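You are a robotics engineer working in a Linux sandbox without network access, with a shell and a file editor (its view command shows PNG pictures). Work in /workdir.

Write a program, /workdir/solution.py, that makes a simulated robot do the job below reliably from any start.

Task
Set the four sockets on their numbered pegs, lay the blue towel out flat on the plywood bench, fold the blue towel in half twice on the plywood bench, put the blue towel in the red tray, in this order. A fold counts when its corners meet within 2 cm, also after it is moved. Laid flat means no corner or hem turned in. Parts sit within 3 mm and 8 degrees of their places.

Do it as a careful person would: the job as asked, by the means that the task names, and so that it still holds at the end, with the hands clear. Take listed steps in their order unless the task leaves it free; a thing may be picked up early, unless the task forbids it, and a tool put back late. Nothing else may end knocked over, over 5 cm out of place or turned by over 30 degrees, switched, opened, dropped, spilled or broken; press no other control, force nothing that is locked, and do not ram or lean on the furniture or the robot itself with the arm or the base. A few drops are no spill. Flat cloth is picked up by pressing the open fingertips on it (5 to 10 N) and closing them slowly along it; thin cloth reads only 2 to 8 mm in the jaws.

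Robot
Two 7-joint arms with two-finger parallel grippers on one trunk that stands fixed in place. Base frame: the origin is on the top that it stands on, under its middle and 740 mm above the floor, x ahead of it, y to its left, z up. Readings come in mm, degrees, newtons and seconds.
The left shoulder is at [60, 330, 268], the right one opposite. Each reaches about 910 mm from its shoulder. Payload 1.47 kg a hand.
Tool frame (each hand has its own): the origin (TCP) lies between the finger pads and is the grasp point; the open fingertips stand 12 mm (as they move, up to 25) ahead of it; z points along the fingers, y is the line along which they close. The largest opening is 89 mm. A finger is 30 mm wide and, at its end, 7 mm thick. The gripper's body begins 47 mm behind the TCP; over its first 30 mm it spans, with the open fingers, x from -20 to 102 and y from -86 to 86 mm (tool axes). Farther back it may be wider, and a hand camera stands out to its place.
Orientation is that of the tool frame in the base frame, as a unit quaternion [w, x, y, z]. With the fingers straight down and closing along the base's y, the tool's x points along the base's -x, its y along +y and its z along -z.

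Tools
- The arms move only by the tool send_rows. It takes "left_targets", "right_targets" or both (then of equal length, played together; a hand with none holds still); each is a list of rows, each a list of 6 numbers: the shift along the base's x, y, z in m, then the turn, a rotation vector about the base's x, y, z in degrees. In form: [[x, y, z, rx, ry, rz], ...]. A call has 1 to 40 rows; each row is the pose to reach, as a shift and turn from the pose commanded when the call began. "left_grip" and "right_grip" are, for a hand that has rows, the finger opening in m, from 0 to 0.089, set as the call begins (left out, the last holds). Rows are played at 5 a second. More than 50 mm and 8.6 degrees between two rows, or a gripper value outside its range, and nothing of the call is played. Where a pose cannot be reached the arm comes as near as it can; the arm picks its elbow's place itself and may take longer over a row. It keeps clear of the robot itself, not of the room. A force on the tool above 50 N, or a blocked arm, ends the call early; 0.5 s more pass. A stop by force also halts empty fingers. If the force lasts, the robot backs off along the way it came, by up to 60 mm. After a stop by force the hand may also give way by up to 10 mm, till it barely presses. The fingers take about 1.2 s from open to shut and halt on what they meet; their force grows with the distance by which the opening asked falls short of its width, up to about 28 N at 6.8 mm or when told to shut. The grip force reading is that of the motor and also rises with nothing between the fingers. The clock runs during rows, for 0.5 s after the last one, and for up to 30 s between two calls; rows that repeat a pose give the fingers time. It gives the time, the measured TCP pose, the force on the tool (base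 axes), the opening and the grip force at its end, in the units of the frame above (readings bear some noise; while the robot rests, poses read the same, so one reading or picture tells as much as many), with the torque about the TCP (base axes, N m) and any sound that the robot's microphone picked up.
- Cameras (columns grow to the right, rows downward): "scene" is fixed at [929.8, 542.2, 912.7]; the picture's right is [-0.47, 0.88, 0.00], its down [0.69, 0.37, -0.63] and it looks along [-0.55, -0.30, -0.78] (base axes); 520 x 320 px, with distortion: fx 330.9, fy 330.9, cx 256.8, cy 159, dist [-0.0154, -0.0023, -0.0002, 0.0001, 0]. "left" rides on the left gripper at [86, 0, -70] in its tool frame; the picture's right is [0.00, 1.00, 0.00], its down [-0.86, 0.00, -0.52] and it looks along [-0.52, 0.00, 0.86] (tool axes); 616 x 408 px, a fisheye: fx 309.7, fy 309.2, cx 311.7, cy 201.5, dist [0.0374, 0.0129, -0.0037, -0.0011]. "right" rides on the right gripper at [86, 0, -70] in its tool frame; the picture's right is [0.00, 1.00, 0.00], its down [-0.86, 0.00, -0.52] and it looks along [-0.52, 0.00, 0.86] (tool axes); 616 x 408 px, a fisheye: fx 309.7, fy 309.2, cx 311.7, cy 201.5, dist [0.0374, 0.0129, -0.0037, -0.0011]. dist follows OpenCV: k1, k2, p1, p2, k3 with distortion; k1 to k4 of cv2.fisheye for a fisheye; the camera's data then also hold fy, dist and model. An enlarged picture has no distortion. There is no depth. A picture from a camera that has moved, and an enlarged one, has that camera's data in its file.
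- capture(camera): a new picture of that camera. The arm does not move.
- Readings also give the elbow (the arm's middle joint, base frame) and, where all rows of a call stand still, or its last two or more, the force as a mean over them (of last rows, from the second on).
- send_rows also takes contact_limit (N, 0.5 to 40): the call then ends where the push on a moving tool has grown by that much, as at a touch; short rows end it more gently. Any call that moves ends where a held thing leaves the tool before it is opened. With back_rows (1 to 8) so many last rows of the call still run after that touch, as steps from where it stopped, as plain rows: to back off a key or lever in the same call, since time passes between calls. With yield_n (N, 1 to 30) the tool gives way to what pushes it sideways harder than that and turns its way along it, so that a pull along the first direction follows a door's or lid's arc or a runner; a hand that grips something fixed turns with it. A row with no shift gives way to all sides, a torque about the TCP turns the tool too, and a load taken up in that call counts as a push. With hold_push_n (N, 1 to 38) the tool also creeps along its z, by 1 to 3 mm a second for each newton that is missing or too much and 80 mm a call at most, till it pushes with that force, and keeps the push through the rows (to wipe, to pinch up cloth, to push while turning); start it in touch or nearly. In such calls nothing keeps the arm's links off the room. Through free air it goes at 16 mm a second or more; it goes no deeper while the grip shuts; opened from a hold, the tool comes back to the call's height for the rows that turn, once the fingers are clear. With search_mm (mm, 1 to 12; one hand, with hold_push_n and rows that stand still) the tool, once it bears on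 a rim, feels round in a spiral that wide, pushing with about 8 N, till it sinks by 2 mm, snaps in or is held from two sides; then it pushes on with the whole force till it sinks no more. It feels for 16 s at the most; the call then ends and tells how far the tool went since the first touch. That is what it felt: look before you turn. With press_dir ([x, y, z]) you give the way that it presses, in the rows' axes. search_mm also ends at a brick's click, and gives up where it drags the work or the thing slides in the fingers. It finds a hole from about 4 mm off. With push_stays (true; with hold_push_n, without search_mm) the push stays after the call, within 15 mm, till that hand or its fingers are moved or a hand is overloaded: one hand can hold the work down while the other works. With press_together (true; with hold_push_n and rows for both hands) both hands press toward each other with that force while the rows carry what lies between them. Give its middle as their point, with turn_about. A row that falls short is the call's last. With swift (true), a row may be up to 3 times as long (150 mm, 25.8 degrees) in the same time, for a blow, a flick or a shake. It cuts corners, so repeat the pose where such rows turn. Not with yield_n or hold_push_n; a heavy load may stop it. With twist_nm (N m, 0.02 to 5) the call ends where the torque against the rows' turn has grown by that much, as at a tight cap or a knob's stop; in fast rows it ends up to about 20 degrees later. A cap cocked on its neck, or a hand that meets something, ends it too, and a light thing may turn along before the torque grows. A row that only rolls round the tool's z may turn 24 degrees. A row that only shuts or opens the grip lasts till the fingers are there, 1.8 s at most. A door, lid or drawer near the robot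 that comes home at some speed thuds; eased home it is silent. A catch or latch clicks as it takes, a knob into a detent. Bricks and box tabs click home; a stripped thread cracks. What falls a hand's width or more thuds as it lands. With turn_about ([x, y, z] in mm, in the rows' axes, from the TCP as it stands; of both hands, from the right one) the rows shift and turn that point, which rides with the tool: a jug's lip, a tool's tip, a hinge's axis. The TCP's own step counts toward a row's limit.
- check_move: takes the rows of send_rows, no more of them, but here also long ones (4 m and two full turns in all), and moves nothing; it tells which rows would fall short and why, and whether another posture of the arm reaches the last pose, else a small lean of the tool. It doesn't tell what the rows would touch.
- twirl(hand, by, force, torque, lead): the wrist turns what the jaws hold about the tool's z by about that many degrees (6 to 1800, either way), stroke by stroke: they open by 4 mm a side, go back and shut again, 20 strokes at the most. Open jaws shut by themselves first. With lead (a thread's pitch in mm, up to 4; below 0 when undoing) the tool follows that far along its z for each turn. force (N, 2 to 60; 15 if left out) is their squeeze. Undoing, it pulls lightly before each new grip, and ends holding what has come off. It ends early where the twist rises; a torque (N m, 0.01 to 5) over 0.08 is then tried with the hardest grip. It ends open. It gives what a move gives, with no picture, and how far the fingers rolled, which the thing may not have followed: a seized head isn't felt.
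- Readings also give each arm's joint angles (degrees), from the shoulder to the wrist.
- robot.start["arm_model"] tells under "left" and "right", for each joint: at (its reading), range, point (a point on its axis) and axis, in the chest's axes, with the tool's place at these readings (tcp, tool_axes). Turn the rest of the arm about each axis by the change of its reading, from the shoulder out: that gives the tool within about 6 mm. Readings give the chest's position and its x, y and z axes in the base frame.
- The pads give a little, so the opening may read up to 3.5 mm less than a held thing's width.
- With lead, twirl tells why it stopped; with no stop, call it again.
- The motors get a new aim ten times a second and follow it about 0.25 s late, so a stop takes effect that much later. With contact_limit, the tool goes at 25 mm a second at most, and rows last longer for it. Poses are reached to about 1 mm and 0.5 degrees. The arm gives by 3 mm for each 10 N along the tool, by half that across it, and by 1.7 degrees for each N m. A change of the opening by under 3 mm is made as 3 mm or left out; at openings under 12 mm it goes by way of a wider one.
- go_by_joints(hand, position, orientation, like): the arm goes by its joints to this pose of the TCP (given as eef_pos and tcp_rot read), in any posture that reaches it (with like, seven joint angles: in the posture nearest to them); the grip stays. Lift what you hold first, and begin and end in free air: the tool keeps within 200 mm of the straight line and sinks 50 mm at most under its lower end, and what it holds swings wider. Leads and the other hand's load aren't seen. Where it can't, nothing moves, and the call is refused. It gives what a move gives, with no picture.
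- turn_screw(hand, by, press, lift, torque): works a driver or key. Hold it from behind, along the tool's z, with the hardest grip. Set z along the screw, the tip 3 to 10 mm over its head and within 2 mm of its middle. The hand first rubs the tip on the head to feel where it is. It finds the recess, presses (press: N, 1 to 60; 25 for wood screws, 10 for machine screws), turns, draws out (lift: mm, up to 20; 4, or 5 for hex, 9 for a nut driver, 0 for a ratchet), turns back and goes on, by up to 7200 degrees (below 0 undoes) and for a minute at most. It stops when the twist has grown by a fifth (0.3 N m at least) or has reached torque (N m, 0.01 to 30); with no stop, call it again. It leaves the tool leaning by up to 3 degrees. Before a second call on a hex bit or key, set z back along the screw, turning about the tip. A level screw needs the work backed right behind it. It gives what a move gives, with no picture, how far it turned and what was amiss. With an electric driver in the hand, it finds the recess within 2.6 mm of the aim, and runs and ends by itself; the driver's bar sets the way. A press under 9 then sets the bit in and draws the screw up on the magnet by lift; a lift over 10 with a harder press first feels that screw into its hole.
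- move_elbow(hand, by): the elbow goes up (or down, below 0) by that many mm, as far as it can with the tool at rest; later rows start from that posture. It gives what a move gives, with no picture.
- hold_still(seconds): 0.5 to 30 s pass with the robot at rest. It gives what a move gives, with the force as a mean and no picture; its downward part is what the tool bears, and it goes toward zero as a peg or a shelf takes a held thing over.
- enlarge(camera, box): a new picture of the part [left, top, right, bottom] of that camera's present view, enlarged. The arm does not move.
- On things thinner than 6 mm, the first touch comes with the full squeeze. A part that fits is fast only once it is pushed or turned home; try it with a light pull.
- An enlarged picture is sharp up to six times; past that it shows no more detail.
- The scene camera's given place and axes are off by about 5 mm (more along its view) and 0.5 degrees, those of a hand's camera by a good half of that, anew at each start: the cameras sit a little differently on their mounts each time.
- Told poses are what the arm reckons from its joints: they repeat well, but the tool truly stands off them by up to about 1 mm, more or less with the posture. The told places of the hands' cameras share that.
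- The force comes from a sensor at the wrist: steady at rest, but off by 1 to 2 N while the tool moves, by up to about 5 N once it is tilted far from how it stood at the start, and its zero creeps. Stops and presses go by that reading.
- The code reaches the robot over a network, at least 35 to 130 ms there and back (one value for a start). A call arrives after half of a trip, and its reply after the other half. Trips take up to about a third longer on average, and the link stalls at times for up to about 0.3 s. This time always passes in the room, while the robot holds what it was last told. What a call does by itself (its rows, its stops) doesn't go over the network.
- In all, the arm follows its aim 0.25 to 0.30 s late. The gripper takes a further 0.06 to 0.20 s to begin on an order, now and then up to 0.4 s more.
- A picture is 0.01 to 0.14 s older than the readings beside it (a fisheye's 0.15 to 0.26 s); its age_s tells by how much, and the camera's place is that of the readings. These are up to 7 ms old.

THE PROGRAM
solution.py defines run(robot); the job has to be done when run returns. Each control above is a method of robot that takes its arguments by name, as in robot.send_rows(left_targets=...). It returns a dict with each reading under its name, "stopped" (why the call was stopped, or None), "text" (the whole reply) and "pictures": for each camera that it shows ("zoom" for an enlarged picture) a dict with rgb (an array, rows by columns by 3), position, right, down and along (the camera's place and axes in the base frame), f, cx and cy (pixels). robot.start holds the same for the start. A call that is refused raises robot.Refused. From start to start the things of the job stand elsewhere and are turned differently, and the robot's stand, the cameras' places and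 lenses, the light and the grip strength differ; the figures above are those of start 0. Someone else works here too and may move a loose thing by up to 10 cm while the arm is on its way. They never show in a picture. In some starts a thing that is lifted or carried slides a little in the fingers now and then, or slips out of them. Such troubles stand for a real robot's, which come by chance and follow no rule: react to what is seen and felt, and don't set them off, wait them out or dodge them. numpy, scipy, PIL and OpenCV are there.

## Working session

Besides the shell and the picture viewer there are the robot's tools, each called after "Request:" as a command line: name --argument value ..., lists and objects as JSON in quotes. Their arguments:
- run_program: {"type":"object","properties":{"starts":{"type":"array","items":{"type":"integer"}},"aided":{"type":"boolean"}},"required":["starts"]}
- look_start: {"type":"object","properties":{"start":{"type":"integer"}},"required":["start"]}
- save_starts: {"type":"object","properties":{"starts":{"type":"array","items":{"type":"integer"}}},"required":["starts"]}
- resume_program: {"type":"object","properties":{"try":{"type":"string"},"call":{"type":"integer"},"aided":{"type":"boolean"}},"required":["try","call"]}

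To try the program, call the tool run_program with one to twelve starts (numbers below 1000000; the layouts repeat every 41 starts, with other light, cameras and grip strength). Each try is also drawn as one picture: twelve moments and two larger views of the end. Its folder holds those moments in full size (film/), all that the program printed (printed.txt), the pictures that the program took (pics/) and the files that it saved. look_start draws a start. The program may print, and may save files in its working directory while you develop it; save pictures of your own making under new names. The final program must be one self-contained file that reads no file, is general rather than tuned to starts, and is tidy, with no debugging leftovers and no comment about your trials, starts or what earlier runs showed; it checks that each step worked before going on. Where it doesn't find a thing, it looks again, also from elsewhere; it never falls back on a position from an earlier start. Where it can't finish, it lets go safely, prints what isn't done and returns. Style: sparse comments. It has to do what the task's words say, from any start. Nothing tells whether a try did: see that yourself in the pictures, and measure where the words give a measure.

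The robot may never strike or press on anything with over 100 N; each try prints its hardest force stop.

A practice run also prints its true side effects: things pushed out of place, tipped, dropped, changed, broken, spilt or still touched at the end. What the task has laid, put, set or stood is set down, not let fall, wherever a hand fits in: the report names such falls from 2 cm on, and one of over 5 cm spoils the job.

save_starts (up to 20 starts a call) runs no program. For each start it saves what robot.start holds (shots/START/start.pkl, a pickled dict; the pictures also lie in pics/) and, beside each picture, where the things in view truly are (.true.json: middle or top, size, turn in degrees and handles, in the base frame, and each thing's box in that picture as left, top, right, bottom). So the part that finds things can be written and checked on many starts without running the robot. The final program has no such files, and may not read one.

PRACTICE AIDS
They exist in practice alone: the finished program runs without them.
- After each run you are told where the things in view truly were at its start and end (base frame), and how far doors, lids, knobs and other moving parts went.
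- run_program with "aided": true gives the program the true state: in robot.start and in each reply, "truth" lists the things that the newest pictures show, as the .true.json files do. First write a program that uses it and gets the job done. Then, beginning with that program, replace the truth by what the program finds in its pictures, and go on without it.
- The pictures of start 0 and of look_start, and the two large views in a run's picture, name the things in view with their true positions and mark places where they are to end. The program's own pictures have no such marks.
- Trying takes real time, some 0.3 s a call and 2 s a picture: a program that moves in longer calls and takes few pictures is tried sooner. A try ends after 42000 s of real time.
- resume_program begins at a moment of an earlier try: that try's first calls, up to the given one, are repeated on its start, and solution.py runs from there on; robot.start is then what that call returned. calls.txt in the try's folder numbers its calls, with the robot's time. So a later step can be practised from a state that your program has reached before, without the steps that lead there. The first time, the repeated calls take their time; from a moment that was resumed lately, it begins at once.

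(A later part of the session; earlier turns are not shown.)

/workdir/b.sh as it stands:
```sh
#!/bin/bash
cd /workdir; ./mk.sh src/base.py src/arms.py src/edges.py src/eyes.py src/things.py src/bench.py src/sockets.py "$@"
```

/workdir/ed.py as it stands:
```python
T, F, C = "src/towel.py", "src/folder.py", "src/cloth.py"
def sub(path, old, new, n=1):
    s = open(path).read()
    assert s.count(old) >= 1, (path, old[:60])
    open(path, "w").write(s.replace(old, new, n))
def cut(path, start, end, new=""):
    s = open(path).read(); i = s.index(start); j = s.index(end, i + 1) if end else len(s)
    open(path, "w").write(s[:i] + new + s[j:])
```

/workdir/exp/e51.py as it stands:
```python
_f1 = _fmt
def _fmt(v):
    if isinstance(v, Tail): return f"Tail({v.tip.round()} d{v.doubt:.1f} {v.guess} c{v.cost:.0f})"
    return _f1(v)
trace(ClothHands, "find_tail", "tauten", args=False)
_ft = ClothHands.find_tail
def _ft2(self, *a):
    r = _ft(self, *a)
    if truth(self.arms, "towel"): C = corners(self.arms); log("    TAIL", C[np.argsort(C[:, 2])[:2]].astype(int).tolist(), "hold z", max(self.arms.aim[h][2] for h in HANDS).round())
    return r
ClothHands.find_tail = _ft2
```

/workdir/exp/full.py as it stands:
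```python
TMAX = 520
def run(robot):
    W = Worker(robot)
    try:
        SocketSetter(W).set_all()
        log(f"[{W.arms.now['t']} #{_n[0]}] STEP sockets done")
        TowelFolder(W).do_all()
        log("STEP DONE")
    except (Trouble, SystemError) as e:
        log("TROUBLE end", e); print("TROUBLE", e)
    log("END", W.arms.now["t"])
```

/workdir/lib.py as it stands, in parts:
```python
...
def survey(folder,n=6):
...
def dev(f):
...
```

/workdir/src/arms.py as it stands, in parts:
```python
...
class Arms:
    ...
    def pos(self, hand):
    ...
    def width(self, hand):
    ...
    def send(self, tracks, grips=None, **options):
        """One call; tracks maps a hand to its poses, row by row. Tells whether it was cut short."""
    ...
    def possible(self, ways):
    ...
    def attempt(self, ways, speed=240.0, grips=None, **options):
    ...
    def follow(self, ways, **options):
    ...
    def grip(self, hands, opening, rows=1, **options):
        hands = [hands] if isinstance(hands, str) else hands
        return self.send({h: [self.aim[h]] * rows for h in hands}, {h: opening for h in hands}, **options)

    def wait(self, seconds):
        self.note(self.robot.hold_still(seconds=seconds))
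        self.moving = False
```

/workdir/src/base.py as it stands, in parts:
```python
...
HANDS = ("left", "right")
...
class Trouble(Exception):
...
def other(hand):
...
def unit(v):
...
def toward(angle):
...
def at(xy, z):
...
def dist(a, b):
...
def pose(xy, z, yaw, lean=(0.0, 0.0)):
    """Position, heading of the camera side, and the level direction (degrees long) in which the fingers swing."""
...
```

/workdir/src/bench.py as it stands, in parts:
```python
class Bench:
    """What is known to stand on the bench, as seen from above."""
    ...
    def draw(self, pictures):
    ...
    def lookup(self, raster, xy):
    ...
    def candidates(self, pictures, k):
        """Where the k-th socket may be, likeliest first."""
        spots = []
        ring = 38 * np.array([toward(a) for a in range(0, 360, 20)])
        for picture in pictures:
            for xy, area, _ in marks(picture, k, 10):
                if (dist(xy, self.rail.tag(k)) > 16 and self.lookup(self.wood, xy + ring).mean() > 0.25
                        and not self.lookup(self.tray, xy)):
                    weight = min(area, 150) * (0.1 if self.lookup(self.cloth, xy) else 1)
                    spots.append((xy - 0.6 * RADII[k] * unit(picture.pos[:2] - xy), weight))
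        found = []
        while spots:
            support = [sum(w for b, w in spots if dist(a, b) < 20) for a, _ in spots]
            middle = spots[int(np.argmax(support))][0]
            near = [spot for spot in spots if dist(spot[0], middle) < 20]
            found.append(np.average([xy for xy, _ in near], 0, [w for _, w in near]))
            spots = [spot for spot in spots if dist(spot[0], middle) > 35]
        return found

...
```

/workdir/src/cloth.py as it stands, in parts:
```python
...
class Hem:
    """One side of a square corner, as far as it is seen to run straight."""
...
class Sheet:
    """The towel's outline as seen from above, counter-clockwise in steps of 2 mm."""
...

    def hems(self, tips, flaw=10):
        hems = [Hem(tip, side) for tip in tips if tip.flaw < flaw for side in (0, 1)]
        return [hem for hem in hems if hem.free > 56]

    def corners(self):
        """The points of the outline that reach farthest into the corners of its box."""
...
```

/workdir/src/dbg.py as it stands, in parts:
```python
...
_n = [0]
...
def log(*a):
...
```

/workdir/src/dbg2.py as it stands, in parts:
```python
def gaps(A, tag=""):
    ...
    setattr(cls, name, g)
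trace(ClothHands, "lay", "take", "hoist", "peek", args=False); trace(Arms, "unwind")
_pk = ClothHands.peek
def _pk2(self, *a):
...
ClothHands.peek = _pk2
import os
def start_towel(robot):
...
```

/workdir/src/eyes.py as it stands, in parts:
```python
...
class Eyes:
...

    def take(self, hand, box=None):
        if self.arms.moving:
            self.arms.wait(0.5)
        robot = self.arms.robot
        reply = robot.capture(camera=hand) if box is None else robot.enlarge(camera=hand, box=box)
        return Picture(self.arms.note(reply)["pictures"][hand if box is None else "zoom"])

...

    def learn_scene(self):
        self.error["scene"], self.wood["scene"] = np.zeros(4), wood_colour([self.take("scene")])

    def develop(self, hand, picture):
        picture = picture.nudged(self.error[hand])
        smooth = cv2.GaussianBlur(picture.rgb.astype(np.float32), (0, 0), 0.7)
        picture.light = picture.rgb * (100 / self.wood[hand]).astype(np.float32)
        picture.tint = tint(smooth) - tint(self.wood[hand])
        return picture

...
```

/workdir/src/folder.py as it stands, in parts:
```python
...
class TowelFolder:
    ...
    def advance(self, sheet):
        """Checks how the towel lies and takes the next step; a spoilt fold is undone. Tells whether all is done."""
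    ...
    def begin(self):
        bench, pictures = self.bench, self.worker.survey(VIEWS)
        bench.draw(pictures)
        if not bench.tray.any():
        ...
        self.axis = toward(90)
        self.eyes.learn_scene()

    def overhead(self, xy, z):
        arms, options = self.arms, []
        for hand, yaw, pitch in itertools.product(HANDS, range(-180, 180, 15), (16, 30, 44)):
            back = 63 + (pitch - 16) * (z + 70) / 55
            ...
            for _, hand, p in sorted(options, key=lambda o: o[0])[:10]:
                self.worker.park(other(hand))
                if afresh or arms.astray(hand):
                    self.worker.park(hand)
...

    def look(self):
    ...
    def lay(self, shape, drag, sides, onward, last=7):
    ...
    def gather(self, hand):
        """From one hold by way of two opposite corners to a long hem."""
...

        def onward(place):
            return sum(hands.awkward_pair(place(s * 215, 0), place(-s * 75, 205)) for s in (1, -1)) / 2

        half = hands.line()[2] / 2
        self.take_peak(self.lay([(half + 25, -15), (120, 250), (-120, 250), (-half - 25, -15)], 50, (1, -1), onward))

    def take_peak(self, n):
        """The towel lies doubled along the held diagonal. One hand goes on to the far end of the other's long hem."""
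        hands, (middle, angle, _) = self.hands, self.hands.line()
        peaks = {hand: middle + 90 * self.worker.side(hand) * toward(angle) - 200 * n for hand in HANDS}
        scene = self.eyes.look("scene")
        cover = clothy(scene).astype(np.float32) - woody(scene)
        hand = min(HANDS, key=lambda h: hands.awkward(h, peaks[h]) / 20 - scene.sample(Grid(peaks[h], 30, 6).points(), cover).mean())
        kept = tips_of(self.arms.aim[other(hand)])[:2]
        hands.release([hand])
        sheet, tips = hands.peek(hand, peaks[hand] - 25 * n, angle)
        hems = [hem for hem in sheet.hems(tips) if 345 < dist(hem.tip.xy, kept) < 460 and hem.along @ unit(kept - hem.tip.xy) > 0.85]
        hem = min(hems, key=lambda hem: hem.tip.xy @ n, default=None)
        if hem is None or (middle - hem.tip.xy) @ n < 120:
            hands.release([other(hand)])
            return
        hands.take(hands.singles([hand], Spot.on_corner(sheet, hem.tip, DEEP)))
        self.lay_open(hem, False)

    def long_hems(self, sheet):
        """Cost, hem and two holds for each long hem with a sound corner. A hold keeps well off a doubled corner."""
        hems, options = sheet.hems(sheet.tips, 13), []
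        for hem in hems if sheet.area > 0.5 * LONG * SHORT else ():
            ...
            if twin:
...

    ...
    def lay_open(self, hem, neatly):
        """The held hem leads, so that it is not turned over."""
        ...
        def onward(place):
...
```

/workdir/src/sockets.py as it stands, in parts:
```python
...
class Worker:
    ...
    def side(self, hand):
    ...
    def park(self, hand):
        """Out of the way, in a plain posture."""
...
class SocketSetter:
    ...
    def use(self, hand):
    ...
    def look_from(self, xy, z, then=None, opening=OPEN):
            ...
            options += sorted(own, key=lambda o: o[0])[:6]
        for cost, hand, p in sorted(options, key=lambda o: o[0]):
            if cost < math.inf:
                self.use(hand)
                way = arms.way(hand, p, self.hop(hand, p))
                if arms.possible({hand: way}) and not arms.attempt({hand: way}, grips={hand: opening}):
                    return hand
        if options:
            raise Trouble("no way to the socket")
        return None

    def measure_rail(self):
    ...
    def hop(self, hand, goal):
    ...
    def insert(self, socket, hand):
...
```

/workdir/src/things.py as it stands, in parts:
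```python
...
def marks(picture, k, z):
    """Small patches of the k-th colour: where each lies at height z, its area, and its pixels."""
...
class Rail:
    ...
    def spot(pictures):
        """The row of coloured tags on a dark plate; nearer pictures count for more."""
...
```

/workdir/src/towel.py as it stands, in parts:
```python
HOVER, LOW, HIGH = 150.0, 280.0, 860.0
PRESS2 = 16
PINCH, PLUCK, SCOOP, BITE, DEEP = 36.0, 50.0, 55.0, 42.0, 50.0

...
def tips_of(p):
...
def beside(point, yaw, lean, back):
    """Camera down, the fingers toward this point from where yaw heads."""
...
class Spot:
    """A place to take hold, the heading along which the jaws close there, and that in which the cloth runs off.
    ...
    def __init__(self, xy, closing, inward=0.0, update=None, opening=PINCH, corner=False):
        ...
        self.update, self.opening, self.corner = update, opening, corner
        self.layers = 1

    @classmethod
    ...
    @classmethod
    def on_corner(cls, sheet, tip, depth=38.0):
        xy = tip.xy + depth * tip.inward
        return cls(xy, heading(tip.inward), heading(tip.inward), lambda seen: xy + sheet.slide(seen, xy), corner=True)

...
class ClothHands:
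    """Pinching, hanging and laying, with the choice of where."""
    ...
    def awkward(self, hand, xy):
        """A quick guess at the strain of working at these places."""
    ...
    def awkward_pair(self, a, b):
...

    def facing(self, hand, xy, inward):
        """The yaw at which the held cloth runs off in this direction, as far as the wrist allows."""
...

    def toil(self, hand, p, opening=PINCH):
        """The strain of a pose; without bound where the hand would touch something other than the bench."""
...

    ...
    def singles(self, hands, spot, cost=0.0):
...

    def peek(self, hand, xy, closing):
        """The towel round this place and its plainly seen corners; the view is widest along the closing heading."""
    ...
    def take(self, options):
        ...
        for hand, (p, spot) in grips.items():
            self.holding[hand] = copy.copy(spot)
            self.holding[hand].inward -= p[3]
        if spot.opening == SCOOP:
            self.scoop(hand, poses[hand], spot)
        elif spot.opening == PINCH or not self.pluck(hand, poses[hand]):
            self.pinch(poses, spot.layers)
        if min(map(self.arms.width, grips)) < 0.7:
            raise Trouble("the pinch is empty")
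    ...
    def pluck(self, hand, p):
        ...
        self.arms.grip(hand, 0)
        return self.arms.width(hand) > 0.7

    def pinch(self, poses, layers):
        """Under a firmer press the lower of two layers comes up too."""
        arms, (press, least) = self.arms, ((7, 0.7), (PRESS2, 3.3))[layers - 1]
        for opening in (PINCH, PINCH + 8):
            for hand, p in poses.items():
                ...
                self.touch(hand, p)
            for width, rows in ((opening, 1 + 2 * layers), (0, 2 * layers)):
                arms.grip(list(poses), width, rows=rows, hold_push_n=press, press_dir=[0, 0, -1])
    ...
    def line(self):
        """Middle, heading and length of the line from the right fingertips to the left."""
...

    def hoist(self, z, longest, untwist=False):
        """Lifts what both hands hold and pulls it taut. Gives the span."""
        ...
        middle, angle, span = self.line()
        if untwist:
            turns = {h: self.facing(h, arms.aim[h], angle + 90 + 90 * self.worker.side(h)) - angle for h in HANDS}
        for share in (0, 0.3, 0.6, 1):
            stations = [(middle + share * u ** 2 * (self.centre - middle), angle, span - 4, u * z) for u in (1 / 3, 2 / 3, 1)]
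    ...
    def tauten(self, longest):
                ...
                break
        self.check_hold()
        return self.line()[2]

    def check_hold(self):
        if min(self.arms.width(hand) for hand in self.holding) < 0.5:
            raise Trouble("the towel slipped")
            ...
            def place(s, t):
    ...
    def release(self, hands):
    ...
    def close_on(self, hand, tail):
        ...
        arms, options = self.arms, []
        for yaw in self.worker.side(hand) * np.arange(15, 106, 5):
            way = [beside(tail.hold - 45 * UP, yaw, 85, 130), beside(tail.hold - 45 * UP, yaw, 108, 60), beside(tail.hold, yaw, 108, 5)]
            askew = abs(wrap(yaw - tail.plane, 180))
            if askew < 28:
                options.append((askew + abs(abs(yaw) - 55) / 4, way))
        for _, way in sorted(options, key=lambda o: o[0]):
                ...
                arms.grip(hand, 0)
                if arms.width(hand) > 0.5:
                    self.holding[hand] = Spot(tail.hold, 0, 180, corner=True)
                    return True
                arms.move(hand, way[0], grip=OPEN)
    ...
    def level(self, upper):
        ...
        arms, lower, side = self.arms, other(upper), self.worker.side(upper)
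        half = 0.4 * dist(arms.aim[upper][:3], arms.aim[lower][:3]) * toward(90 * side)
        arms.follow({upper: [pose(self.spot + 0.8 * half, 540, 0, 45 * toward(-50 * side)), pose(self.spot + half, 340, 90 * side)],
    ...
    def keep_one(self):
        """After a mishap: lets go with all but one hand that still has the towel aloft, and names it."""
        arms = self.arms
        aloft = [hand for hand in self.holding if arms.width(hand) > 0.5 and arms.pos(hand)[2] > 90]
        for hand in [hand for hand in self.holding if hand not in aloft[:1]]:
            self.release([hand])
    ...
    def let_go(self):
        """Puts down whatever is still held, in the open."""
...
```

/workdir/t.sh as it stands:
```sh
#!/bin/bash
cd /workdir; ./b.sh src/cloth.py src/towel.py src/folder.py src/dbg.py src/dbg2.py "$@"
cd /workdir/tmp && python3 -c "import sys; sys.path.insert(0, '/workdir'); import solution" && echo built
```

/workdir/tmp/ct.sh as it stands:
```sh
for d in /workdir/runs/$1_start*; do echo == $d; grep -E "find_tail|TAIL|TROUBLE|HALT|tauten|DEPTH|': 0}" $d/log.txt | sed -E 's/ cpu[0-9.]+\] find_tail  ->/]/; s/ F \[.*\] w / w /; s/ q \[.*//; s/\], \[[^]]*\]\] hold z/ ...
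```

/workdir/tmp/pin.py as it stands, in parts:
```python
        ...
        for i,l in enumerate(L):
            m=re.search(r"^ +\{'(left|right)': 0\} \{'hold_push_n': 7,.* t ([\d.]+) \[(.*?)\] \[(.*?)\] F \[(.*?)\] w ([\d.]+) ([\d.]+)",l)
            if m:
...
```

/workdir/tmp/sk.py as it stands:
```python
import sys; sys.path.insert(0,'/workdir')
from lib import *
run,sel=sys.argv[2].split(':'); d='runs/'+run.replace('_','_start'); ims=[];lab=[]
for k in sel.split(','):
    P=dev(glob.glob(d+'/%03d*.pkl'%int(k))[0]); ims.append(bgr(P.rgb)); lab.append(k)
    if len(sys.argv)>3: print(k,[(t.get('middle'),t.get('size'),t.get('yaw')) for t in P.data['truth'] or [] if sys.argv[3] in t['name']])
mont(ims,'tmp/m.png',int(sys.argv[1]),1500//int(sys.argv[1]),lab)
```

```bash
cd /workdir && cat > tmp/x.py <<'E'
import sys,re; sys.path.insert(0,'/workdir')
from lib import *
d='runs/086_start2'
E,Ps,T=survey(d); B=Bench(); B.rail=Rail.spot(Ps); B.draw(Ps)
for n in (28,32):
    P=dev(glob.glob(d+'/%03d*.pkl'%n)[0]); print(B.candidates([P],3),[(m[0].round(),round(m[1])) for m in marks(P,3,10)])
for n in (25,26,27,29,30,31):
    P=dev(glob.glob(d+'/%03d*.pkl'%n)[0]); print([(m[0].round(),round(m[1])) for m in marks(P,3,10)])
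E
python3 tmp/x.py; python3 tmp/sk.py 4 086_2:25,26,27,28
```

```text
[array([ 664.69, -325.26]), array([ 676.49, -261.26]), array([ 670.29, -361.7 ]), array([ 657.61, -471.26]), array([298.42,  55.93]), array([670.2 , -52.41]), array([ 657.27, -157.85])] [(array([237., 179.]), 202), (array([644., -19.]), 12), (array([681., -56.]), 53), (array([661., -47.]), 20), (array([298.,  66.]), 31), (array([ 650., -151.]), 19), (array([ 670., -253.]), 97), (array([ 659., -317.]), 109), (array([ 730., -373.]), 127), (array([ 664., -353.]), 71), (array([ 695., -401.]), 128), (array([ 653., -462.]), 57), (array([ 686., -497.]), 48)]
[array([ 658.29, -261.41]), array([678.99, 125.3 ]), array([300.23,  56.04]), array([656.02, -25.64]), array([ 672.52, -358.71])] [(array([669., 127.]), 36), (array([237., 180.]), 200), (array([647., -20.]), 34), (array([299.,  66.]), 36), (array([ 652., -253.]), 57), (array([ 667., -350.]), 29), (array([ 701., -397.]), 67), (array([ 716., -465.]), 39)]
[(array([237., 179.]), 204)]
[(array([238., 172.]), 54)]
[(array([238., 180.]), 202)]
[(array([236., 176.]), 192), (array([287.,  60.]), 13)]
[(array([244., 173.]), 64), (array([290.,  66.]), 29)]
[]
```

View /workdir/tmp/m.png

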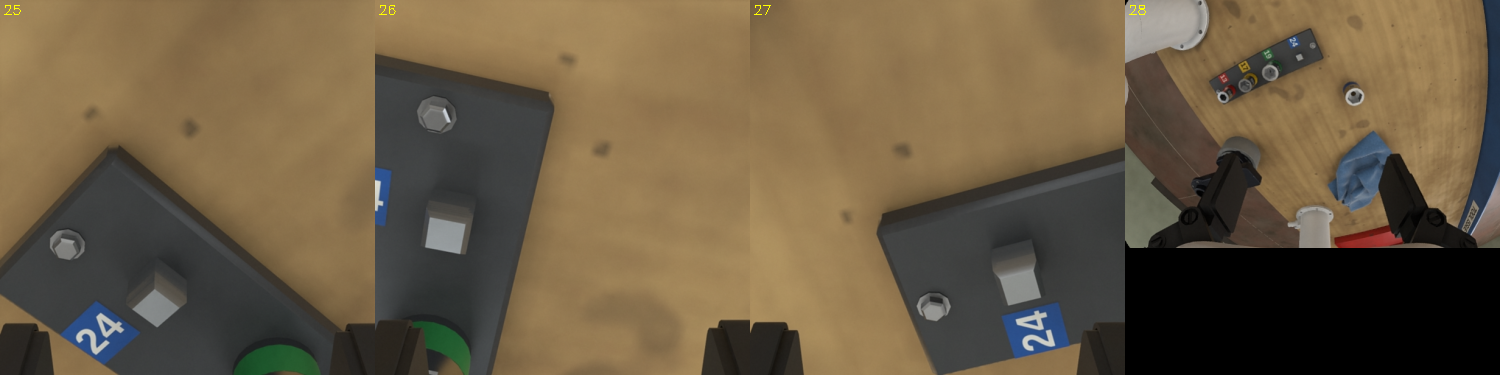

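```bash
cd /workdir && python3 - <<'E'
from ed import *
sub("src/bench.py", "and not self.lookup(self.tray, xy)):", "and not self.lookup(self.tray | self.wall, xy)):")
sub("src/sockets.py", '''        for cost, hand, p in sorted(options, key=lambda o: o[0]):
            if cost < math.inf:
                self.use(hand)
                way = arms.way(hand, p, self.hop(hand, p))
                if arms.possible({hand: way}) and not arms.attempt({hand: way}, grips={hand: opening}):
                    return hand
        if options:
            raise Trouble("no way to the socket")
        return None
''', '''        options = sorted((o for o in options if o[0] < math.inf), key=lambda o: o[0])
        for _ in range(2 if options else 0):
            for _, hand, p in options:
                self.use(hand)
                way = arms.way(hand, p, self.hop(hand, p))
                if arms.possible({hand: way}) and not arms.attempt({hand: way}, grips={hand: opening}):
                    return hand
            self.worker.park(hand)
        return None
''')
E
for s in 6 13; do bash tmp/ct.sh 086 | awk "/start$s\$/{p=1;print;next} /^==/{p=0} p" | awk '/Tail|None/{p=1} p' | grep -v TOUCH| sed -E "s/\{'(left|right)': 0\}//; s/\{'hold.*\}//" | cut -c1-120| head -46; done
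```

```text
[191.3 #31] None TAIL [[339, -87, 485] 668.0
[205.4 #34] Tail([347. -8. 410.] d0.0 [55 0 -8 45] c1) TAIL [[337, -86, 405] 588.0
  r t 216.9 [343.4 -14.5 428.8] [-105. 28. 104.] w 2.0 10.4
[216.9 #34] TROUBLE in gather: a move was cut short: the hands would touch
[232.9 #35] None TAIL [[301, -51, 470] 668.0
[247.0 #38] Tail([302. -54. 388.] d0.2 [40 -8 0 37] c3) TAIL [[301, -51, 390] 588.0
[259.1 #41] Tail([335. -38. 390.] d0.2 [15 8 8 45] c14) TAIL [[333, -37, 389] 588.0
[273.0 #44] Tail([279. -55. 392.] d0.0 [ 30 -16 0 37] c3) TAIL [[278, -53, 391] 588.0
[286.7 #47] Tail([337. -41. 390.] d0.2 [20 8 8 45] c14) TAIL [[335, -40, 389] 588.0
[300.4 #50] Tail([267. -51. 391.] d0.0 [ 30 -16 0 37] c3) TAIL [[266, -48, 391] 588.0
[314.1 #53] Tail([340. -49. 389.] d0.3 [ 75 -16 0 37] c3) TAIL [[337, -47, 389] 588.0
  r t 320.8 [333.3 -52.8 407.8] [-105. 28. 104.] w 2.4 28.1
 HALT left hand out of reach, approached as far as the arm can l t 330.9 [299.8 79.8 409.3] [90. -0. -1.] w 29.6 0.1
[355.1 #56] Tail([348. 11. 344.] d0.1 [130 -8 24 45] c6) TAIL [[349, 11, 345] 858.0
 HALT left hand out of reach, approached as far as the arm can l t 359.5 [311.4 130.3 315.7] [105. 23. -86.] w 88.7 0.1
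[359.5 #56] TROUBLE in catch: a move was cut short: left hand out of reach, approached as far as the arm can
[359.5 #56] TROUBLE in gather: a move was cut short: left hand out of reach, approached as far as the arm can
  r t 399.4 [ 264.2 -224.4 49.3] [ 31. -10. -6.] w 5.3 26.7
[416.2 #62] Tail([363. 38. 407.] d2.7 [30 16 16 45] c17) TAIL [[379, 54, 410] 668.0
  l t 425.8 [375.1 38.6 424.6] [ 30. -94. -54.] w 2.4 5.9
[458.2 #65] Tail([351. 15. 365.] d0.1 [50 8 0 45] c1) TAIL [[350, 17, 367] 858.0
  r t 467.3 [351.6 8.8 384.2] [-105. 28. 104.] w 2.4 28.0
[477.0 #65 cpu0.0] tauten -> 520.00
  r t 534.8 [ 272.7 -119.3 46. ] [-3. 0. 0.] w 0.0 22.5
   r t 545.2 [ 272.8 -119.1 27.4] [-3. -0. 0.] w 0.9 0.5
 HALT stopped in row 3 (right hand): the held thing left the tool; the commanded pose is now the measured one r t 546.4 
[546.4 #69] TROUBLE in catch: a move was cut short: stopped in row 3 (right hand): the held thing left the tool; the com
[546.4 #69] TROUBLE in gather: a move was cut short: stopped in row 3 (right hand): the held thing left the tool; the co
[557.8 #70] None TAIL [[244, -352, 1] 668.0
[565.1 #71] None TAIL [[244, -352, 1] 588.0
[573.3 #72] None TAIL [[244, -352, 1] 758.0
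[581.2 #73] None TAIL [[244, -352, 1] 858.0
[590.9 #74] None TAIL [[244, -352, 1] 668.0
[599.5 #75] None TAIL [[244, -352, 1] 588.0
[608.1 #76] None TAIL [[244, -352, 1] 758.0
[617.9 #77] None TAIL [[244, -352, 1] 858.0
[627.9 #78] None TAIL [[244, -352, 1] 668.0
[630.0 #78] TROUBLE in catch: no corner was caught
[630.0 #78] TROUBLE in gather: no corner was caught
TROUBLE end late
[201.4 #34] Tail([338. -40. 313.] d0.1 [ 80 -16 8 45] c4) TAIL [[339, -41, 313] 668.0
  r t 210.0 [334.5 -40.6 330.3] [-100. 19. 106.] w 2.0 25.7
[240.5 #37] Tail([302. -56. 347.] d0.7 [ 5 -8 16 45] c2) TAIL [[308, -49, 348] 858.0
  l t 246.8 [311.2 -52. 364.3] [ 15. -104. -28.] w 1.6 26.4
[256.2 #37 cpu0.0] tauten -> 520.00
  l t 293.5 [273.5 132.3 45.8] [-1. 0. 0.] w 0.0 20.8
   l t 303.5 [275.1 131.8 27.8] [-1. -0. -0.] w 0.4 1.6
   l t 313.4 [275. 131. 28.4] [-1. 0. -0.] w 2.3 8.6
[330.4 #44] Tail([250. -9. 371.] d0.3 [25 0 24 45] c5) TAIL [[242, -2, 377] 668.0
[342.4 #47] Tail([263. 44. 378.] d0.7 [10 0 16 45] c2) TAIL [[260, 47, 378] 668.0
  r t 351.0 [274.7 44.8 395.8] [ -15. -104. 28.] w 2.3 25.3
[382.5 #50] Tail([349. 46. 371.] d0.9 [ 60 8 -16 45] c16) TAIL [[373, 6, 396] 858.0
  l t 388.7 [349.5 46.7 385.6] [ 60. -54. -94.] w 0.0 19.4
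[401.8 #53] Tail([363. 58. 368.] d1.7 [ 60 0 -24 45] c15) TAIL [[371, -18, 397] 858.0
  l t 408.0 [360.2 57.5 382.3] [ 60. -54. -94.] w 0.0 19.7
[422.3 #56] Tail([363. 52. 369.] d0.4 [ 25 8 -24 45] c25) TAIL [[362, -41, 397] 858.0
  l t 429.0 [360.4 50.1 382.4] [ 25. -98. -46.] w 0.0 21.0
[442.6 #59] Tail([297. 1. 396.] d1.2 [110 -16 -24 45] c21) TAIL [[375, -2, 396] 858.0
  l t 453.2 [292.7 -0.2 409. ] [ 95. 9. -108.] w 2.0 9.4
[462.3 #59 cpu0.0] tauten -> 458.08
[482.1 #62] Tail([345. 10. 368.] d0.4 [ 65 -16 -16 45] c5) TAIL [[348, 9, 368] 858.0
  r t 490.6 [336.3 2.1 386.1] [-105. 28. 104.] w 2.0 26.0
[501.5 #62 cpu0.0] tauten -> 514.13
TROUBLE end late
```

```bash
cd /workdir && python3 - <<'E'
from ed import *
sub("src/arms.py", '''        return self.send({h: [self.aim[h]] * rows for h in hands}, {h: opening for h in hands}, **options)
''', '''        self.send({h: [self.aim[h]] * rows for h in hands}, {h: opening for h in hands}, **options)
        if opening == 0 and min(self.now[h + "_grip_force"] for h in hands) < 18:
            self.wait(0.5)
''')
sub(T, "PRESS2 = 16\n", "HELD = 1.25\n")
sub(T, "((7, 0.7), (PRESS2, 3.3))[layers - 1]\n        for opening in (PINCH, PINCH + 8):", "((7, HELD), (16, 3.3))[spot.layers - 1]\n        for opening in (spot.opening, spot.opening + 8):")
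sub(T, "def pinch(self, poses, layers):", "def pinch(self, poses, spot):")
sub(T, "((opening, 1 + 2 * layers), (0, 2 * layers))", "((opening, 1 + 2 * spot.layers), (0, 2 * spot.layers))")
sub(T, "self.pinch(poses, spot.layers)", "self.pinch(poses, spot)")
sub(T, "if min(map(self.arms.width, grips)) < 0.7:", "if min(map(self.arms.width, grips)) < HELD:")
sub(T, "return self.arms.width(hand) > 0.7", "return self.arms.width(hand) > HELD")
sub(T, "for hand in self.holding) < 0.5:", "for hand in self.holding) < 1:")
sub(T, "                if arms.width(hand) > 0.5:", "                if arms.width(hand) > HELD:")
sub(T, "if arms.width(hand) > 0.5 and arms.pos", "if arms.width(hand) > 1 and arms.pos")
cut(T, "    def peek(", "    def take(", "")
sub(T, "np.arange(15, 106, 5):", "np.arange(20, 101, 5):")
sub(T, '''            if askew < 28:
                options.append((askew + abs(abs(yaw) - 55) / 4, way))''', '''            if askew < 33 and dist(beside(tail.hold, yaw, 0, 377)[:2], arms.shoulder[hand][:2]) > 250:
                options.append((askew ** 2 + (abs(yaw) - 55) ** 2 / 5, way))''')
cut(T, "        half = 0.4 * dist(", "        self.check_hold()\n\n    def keep_one", '''        radius = max(85, 0.4 * dist(arms.aim[upper][:3], arms.aim[lower][:3]))
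        half = radius * toward(90 * side)
        arms.follow({upper: [pose(self.spot + 0.8 * half, 340 + radius, 0, 45 * toward(-50 * side)), pose(self.spot + half, 340, 90 * side)],
                     lower: [beside(at(self.spot - 0.7 * half, 340), -75 * side, 55, 0), pose(self.spot - half, 340, -90 * side)]}, speed=200)
''')
sub(T, "PINCH, PLUCK, SCOOP, BITE, DEEP = 36.0, 50.0, 55.0, 42.0, 50.0", "PINCH, PLUCK, SCOOP, BITE = 36.0, 50.0, 55.0, 42.0")
sub(T, "def on_corner(cls, sheet, tip, depth=38.0):\n        xy = tip.xy + depth * tip.inward", "def on_corner(cls, sheet, tip):\n        xy = tip.xy + 38 * tip.inward")
sub(F, "        self.eyes.learn_scene()\n", "")
cut("src/eyes.py", "    def learn_scene", "    def develop", "")
sub(F, '''        arms, options = self.arms, []
        for hand, yaw, pitch in itertools.product(HANDS, range''', '''        arms, free, options = self.arms, [hand for hand in HANDS if hand not in self.hands.holding], []
        for hand, yaw, pitch in itertools.product(free, range''')
sub(F, '''                self.worker.park(other(hand))
                if afresh''', '''                if other(hand) in free:
                    self.worker.park(other(hand))
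                if afresh''')
cut(F, '''        def onward(place):
            return sum(hands.awkward_pair(place(s * 215''', "    def long_hems", '''        def onward(place):
            return hands.awkward(other(hand), place(-110 * self.worker.side(hand), 110))

        half = hands.line()[2] / 2
        self.take_peak(other(hand), self.lay([(half + 25, -15), (120, 220), (-120, 220), (-half - 25, -15)], 50, (1, -1), onward))

    def take_peak(self, hand, n):
        """The towel lies doubled along the held diagonal. This hand goes on to the far end of the other's long hem."""
        hands, middle = self.hands, self.hands.line()[0]
        kept = tips_of(self.arms.aim[other(hand)])[:2]
        hands.release([hand])
        guess = middle + 110 * unit(middle - kept) - 150 * n
        sheet = Sheet(self.bench, [self.overhead(guess + 30 * n, 260)], guess, half=300, step=1.0)
        hems = [hem for hem in sheet.hems(sheet.plain_tips(), 10, 48) if 320 < dist(hem.tip.xy, kept) < 470
                and (middle - hem.tip.xy) @ n > 70 and hem.tip.inward @ n > 0.4]
        hem = max(hems, key=lambda hem: hem.along @ unit(kept - middle), default=None)
        if hem is None:
            raise Trouble("the corner does not lie open")
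        hands.take(hands.singles([hand], Spot.on_corner(sheet, hem.tip)))
        self.lay_open(hem, True)

''')
sub(C, '''    def hems(self, tips, flaw=10):
        hems = [Hem(tip, side) for tip in tips if tip.flaw < flaw for side in (0, 1)]
        return [hem for hem in hems if hem.free > 56]
''', '''    def hems(self, flaw, free):
        """Those that run from sound, plainly seen corners."""
        tips = [tip for tip in self.tips if tip.flaw < flaw and all(dist(tip.xy, xy) > 10 for xy in self.hidden)]
        return [hem for hem in (Hem(tip, side) for tip in tips for side in (0, 1)) if hem.free > free]
''')
sub(F, "sheet.hems(sheet.plain_tips(), 10, 48)", "sheet.hems(10, 48)")
sub(F, "sheet.hems(sheet.tips, 13)", "sheet.hems(13, 56)")
sub(T, '''        """After a mishap: lets go with all but one hand that still has the towel aloft, and names it."""
        arms = self.arms
        aloft = [hand for hand in self.holding if arms.width(hand) > 1 and arms.pos(hand)[2] > 90]
''', '''        """After a mishap: lets go with all but one hand that is worth going on with, and names it."""
        arms = self.arms
        aloft = [hand for hand, spot in self.holding.items() if arms.width(hand) > 1 and (arms.pos(hand)[2] > 90 or not spot.update)]
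''')
sub("src/dbg2.py", '"hoist", "peek", args', '"hoist", args')
cut("src/dbg2.py", "_pk = ClothHands.peek", "import os", '''_ov = TowelFolder.overhead
def _ov2(self, xy, z):
    r = _ov(self, xy, z)
    if z == 260: log(f"[{self.arms.now['t']} #{_n[0]} cpu0] peek"); gaps(self.arms, "   PEEK")
    return r
TowelFolder.overhead = _ov2
''')
E
sed -n '/def do_all/,/def advance/p' src/folder.py
```

```text
    def do_all(self):
        self.begin()
        hand = None
        for _ in range(40):
            try:
                if hand:
                    self.gather(hand)
                if self.advance(self.look()):
                    return
                hand = None
            except Trouble:
                hand = None if hand else self.hands.keep_one()
                if not hand:
                    self.hands.let_go()
        raise Trouble("the towel is not " + ("laid out and folded", "folded twice", "in the tray")[len(self.creases)])

    def advance(self, sheet):
```

```bash
cd /workdir && python3 - <<'E'
from ed import *
cut(F, "        hand = None\n        for _ in range(40):", "        raise Trouble(\"the towel is not \"", '''        hand, mishaps = None, 0
        for _ in range(30):
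            try:
                if hand:
                    self.gather(hand)
                if self.advance(self.look()):
                    return
                hand, mishaps = None, 0
            except Trouble:
                hand, mishaps = self.hands.keep_one(), mishaps + 1
                if not hand or mishaps % 3 == 0:
                    hand = self.hands.let_go()
                if mishaps > 8:
                    break
''')
sub(T, "        self.layers = 1\n", "        self.layers, self.caught = 1, False\n")
sub(T, '''                    self.holding[hand] = Spot(tail.hold, 0, 180, corner=True)
''', '''                    self.holding[hand] = Spot(tail.hold, 0, corner=True)
                    self.holding[hand].caught = True
''')
sub(T, "or not spot.update)]", "or spot.caught)]")
sub(T, '''        if hand:
            way = unit''', '''        if hand and arms.pos(hand)[2] > 90:
            way = unit''')
sub(T, '''speed=200)
            self.release([hand])
        for hand in HANDS:''', '''speed=200)
        if hand:
            self.release([hand])
        for hand in HANDS:''')
cut(T, "    def facing(", "    def toil(", "")
sub(T, '''        if untwist:
            turns = {h: self.facing(h, arms.aim[h], angle + 90 + 90 * self.worker.side(h)) - angle for h in HANDS}
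''', "")
sub(T, ", untwist=False", "")
sub(T, '''            self.holding[hand] = copy.copy(spot)
            self.holding[hand].inward -= p[3]
''', '''            self.holding[hand] = spot
''')
sub("exp/full.py", "TMAX = 520", "TMAX = 480")
E
./t.sh exp/e30.py exp/e51.py exp/full.py
cat > tmp/x.py <<'E'
import sys,re; sys.path.insert(0,'/workdir')
from lib import *
for spec in "1:41,64 12:40,59 13:40 17:49,62 21:60 26:47,60 3:54 38:37,47 6:68 7:44".split():
    s,ks=spec.split(':'); d='runs/086_start'+s
    E,Ps,T=survey(d); B=Bench(); B.rail=Rail.spot(Ps); B.draw(Ps)
    for k in ks.split(','):
        P=dev(glob.glob(d+'/%03d*.pkl'%int(k))[0]); C=np.array([t for t in P.data['truth'] if 'towel' in t['name']][0]['own_corners'])[:,:2]
        S=Sheet(B,[P],C.mean(0),half=400,step=1.0)
        print(s,k,[(int(np.argmin(np.linalg.norm(C-t.xy,axis=1))),round(np.linalg.norm(C-t.xy,axis=1).min()),round(t.flaw),[round(Hem(t,j).free) for j in (0,1)]) for t in S.tips if t.flaw<13])
E
python3 tmp/x.py
```

```text
built
1 41 [(3, 2, 4, [89, 108]), (1, 2, 4, [180, 165])]
1 64 [(0, 3, 3, [146, 96]), (2, 2, 3, [115, 97])]
12 40 [(3, 2, 4, [234, 125]), (1, 3, 4, [68, 83]), (2, 8, 12, [61, 52]), (2, 66, 13, [122, 66])]
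12 59 [(0, 2, 3, [80, 320]), (3, 6, 6, [213, 59])]
13 40 [(3, 1, 4, [174, 185]), (1, 2, 5, [92, 63])]
17 49 [(0, 91, 8, [53, 52]), (2, 50, 12, [49, 446]), (1, 5, 4, [343, 161])]
17 62 [(0, 3, 5, [150, 188]), (2, 1, 3, [102, 108])]
21 60 [(1, 3, 3, [124, 114]), (3, 3, 4, [141, 126])]
26 47 [(3, 3, 6, [120, 206]), (1, 3, 3, [154, 120])]
26 60 [(1, 3, 3, [81, 371])]
3 54 [(0, 4, 6, [144, 172]), (2, 2, 3, [156, 130]), (1, 44, 11, [453, 49])]
38 37 [(2, 70, 11, [451, 60]), (3, 5, 4, [173, 187]), (1, 5, 6, [131, 73])]
38 47 [(2, 5, 2, [134, 165]), (0, 5, 4, [256, 109])]
6 68 [(3, 2, 4, [90, 142]), (1, 2, 3, [177, 147])]
7 44 [(3, 2, 3, [73, 248]), (1, 3, 4, [242, 132]), (0, 8, 10, [71, 53])]
```

```bash
cd /workdir && ls && cat t.sh mk.sh && cat exp/e30.py exp/e51.py exp/full.py && wc -l src/*.py
```

```text
__pycache__
b.sh
ed.py
exp
last.sh
lg.sh
lib.py
log.txt
looks.py
mk.sh
old
pics
runs
shots
show.sh
sim
solution.py
src
start0
sum.py
t.sh
t_col.py
t_fing.py
t_fk.py
t_geo.py
t_lay.py
t_rail.py
t_sock.py
t_x.py
tmp
tools.py
z.sh
#!/bin/bash
cd /workdir; ./b.sh src/cloth.py src/towel.py src/folder.py src/dbg.py src/dbg2.py "$@"
cd /workdir/tmp && python3 -c "import sys; sys.path.insert(0, '/workdir'); import solution" && echo built
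#!/bin/bash
# usage: mk.sh file...  (concatenate into solution.py)
cd /workdir
: > solution.py
for f in "$@"; do cat $f >> solution.py; printf '\n\n' >> solution.py; done
python3 -m py_compile solution.py
def _step(cls, *names):
    for name in names:
        def w(f, name=name):
            def g(self, *a, **k):
                log(f"[{self.arms.now['t']} #{_n[0]}] STEP {name}")
                try:
                    return f(self, *a, **k)
                except Trouble as e:
                    log(f"[{self.arms.now['t']} #{_n[0]}] TROUBLE in {name}: {e}"); raise
            return g
        setattr(cls, name, w(cls.__dict__[name]))
_step(TowelFolder, "gather", "take_peak", "spread", "fold", "stow"); _step(ClothHands, "catch", "unpinch")
def _watch(cls, *names):
    for name in names:
        def w(f, name=name):
            def g(self, *a, **k):
                try:
                    return f(self, *a, **k)
                except Trouble as e:
                    log(f"[{self.arms.now['t']} #{_n[0]}] TROUBLE in {name}: {e}"); raise
            return g
        setattr(cls, name, w(cls.__dict__[name]))
_watch(TowelFolder, "look"); _watch(ClothHands, "take"); _watch(SocketSetter, "step")
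_look3 = TowelFolder.look
def _look4(self):
    if self.arms.now["t"] > TMAX: raise SystemError("late")
    return _look3(self)
TowelFolder.look = _look4
TMAX = 9999
_ho = ClothHands.hoist
def _ho2(self, *a, **k):
    r = _ho(self, *a, **k); A = self.arms; snap(A, (*self.line()[0], a[0] / 2), 280); gaps(A, "   HANG"); return r
ClothHands.hoist = _ho2
_f1 = _fmt
def _fmt(v):
    if isinstance(v, Tail): return f"Tail({v.tip.round()} d{v.doubt:.1f} {v.guess} c{v.cost:.0f})"
    return _f1(v)
trace(ClothHands, "find_tail", "tauten", args=False)
_ft = ClothHands.find_tail
def _ft2(self, *a):
    r = _ft(self, *a)
    if truth(self.arms, "towel"): C = corners(self.arms); log("    TAIL", C[np.argsort(C[:, 2])[:2]].astype(int).tolist(), "hold z", max(self.arms.aim[h][2] for h in HANDS).round())
    return r
ClothHands.find_tail = _ft2
TMAX = 480
def run(robot):
    W = Worker(robot)
    try:
        SocketSetter(W).set_all()
        log(f"[{W.arms.now['t']} #{_n[0]}] STEP sockets done")
        TowelFolder(W).do_all()
        log("STEP DONE")
    except (Trouble, SystemError) as e:
        log("TROUBLE end", e); print("TROUBLE", e)
    log("END", W.arms.now["t"])
   251 src/arms.py
   161 src/base.py
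    93 src/bench.py
   221 src/cloth.py
    89 src/dbg.py
    60 src/dbg2.py
    38 src/edges.py
    84 src/eyes.py
   242 src/folder.py
   395 src/sockets.py
   262 src/things.py
   450 src/towel.py
  2346 total
```

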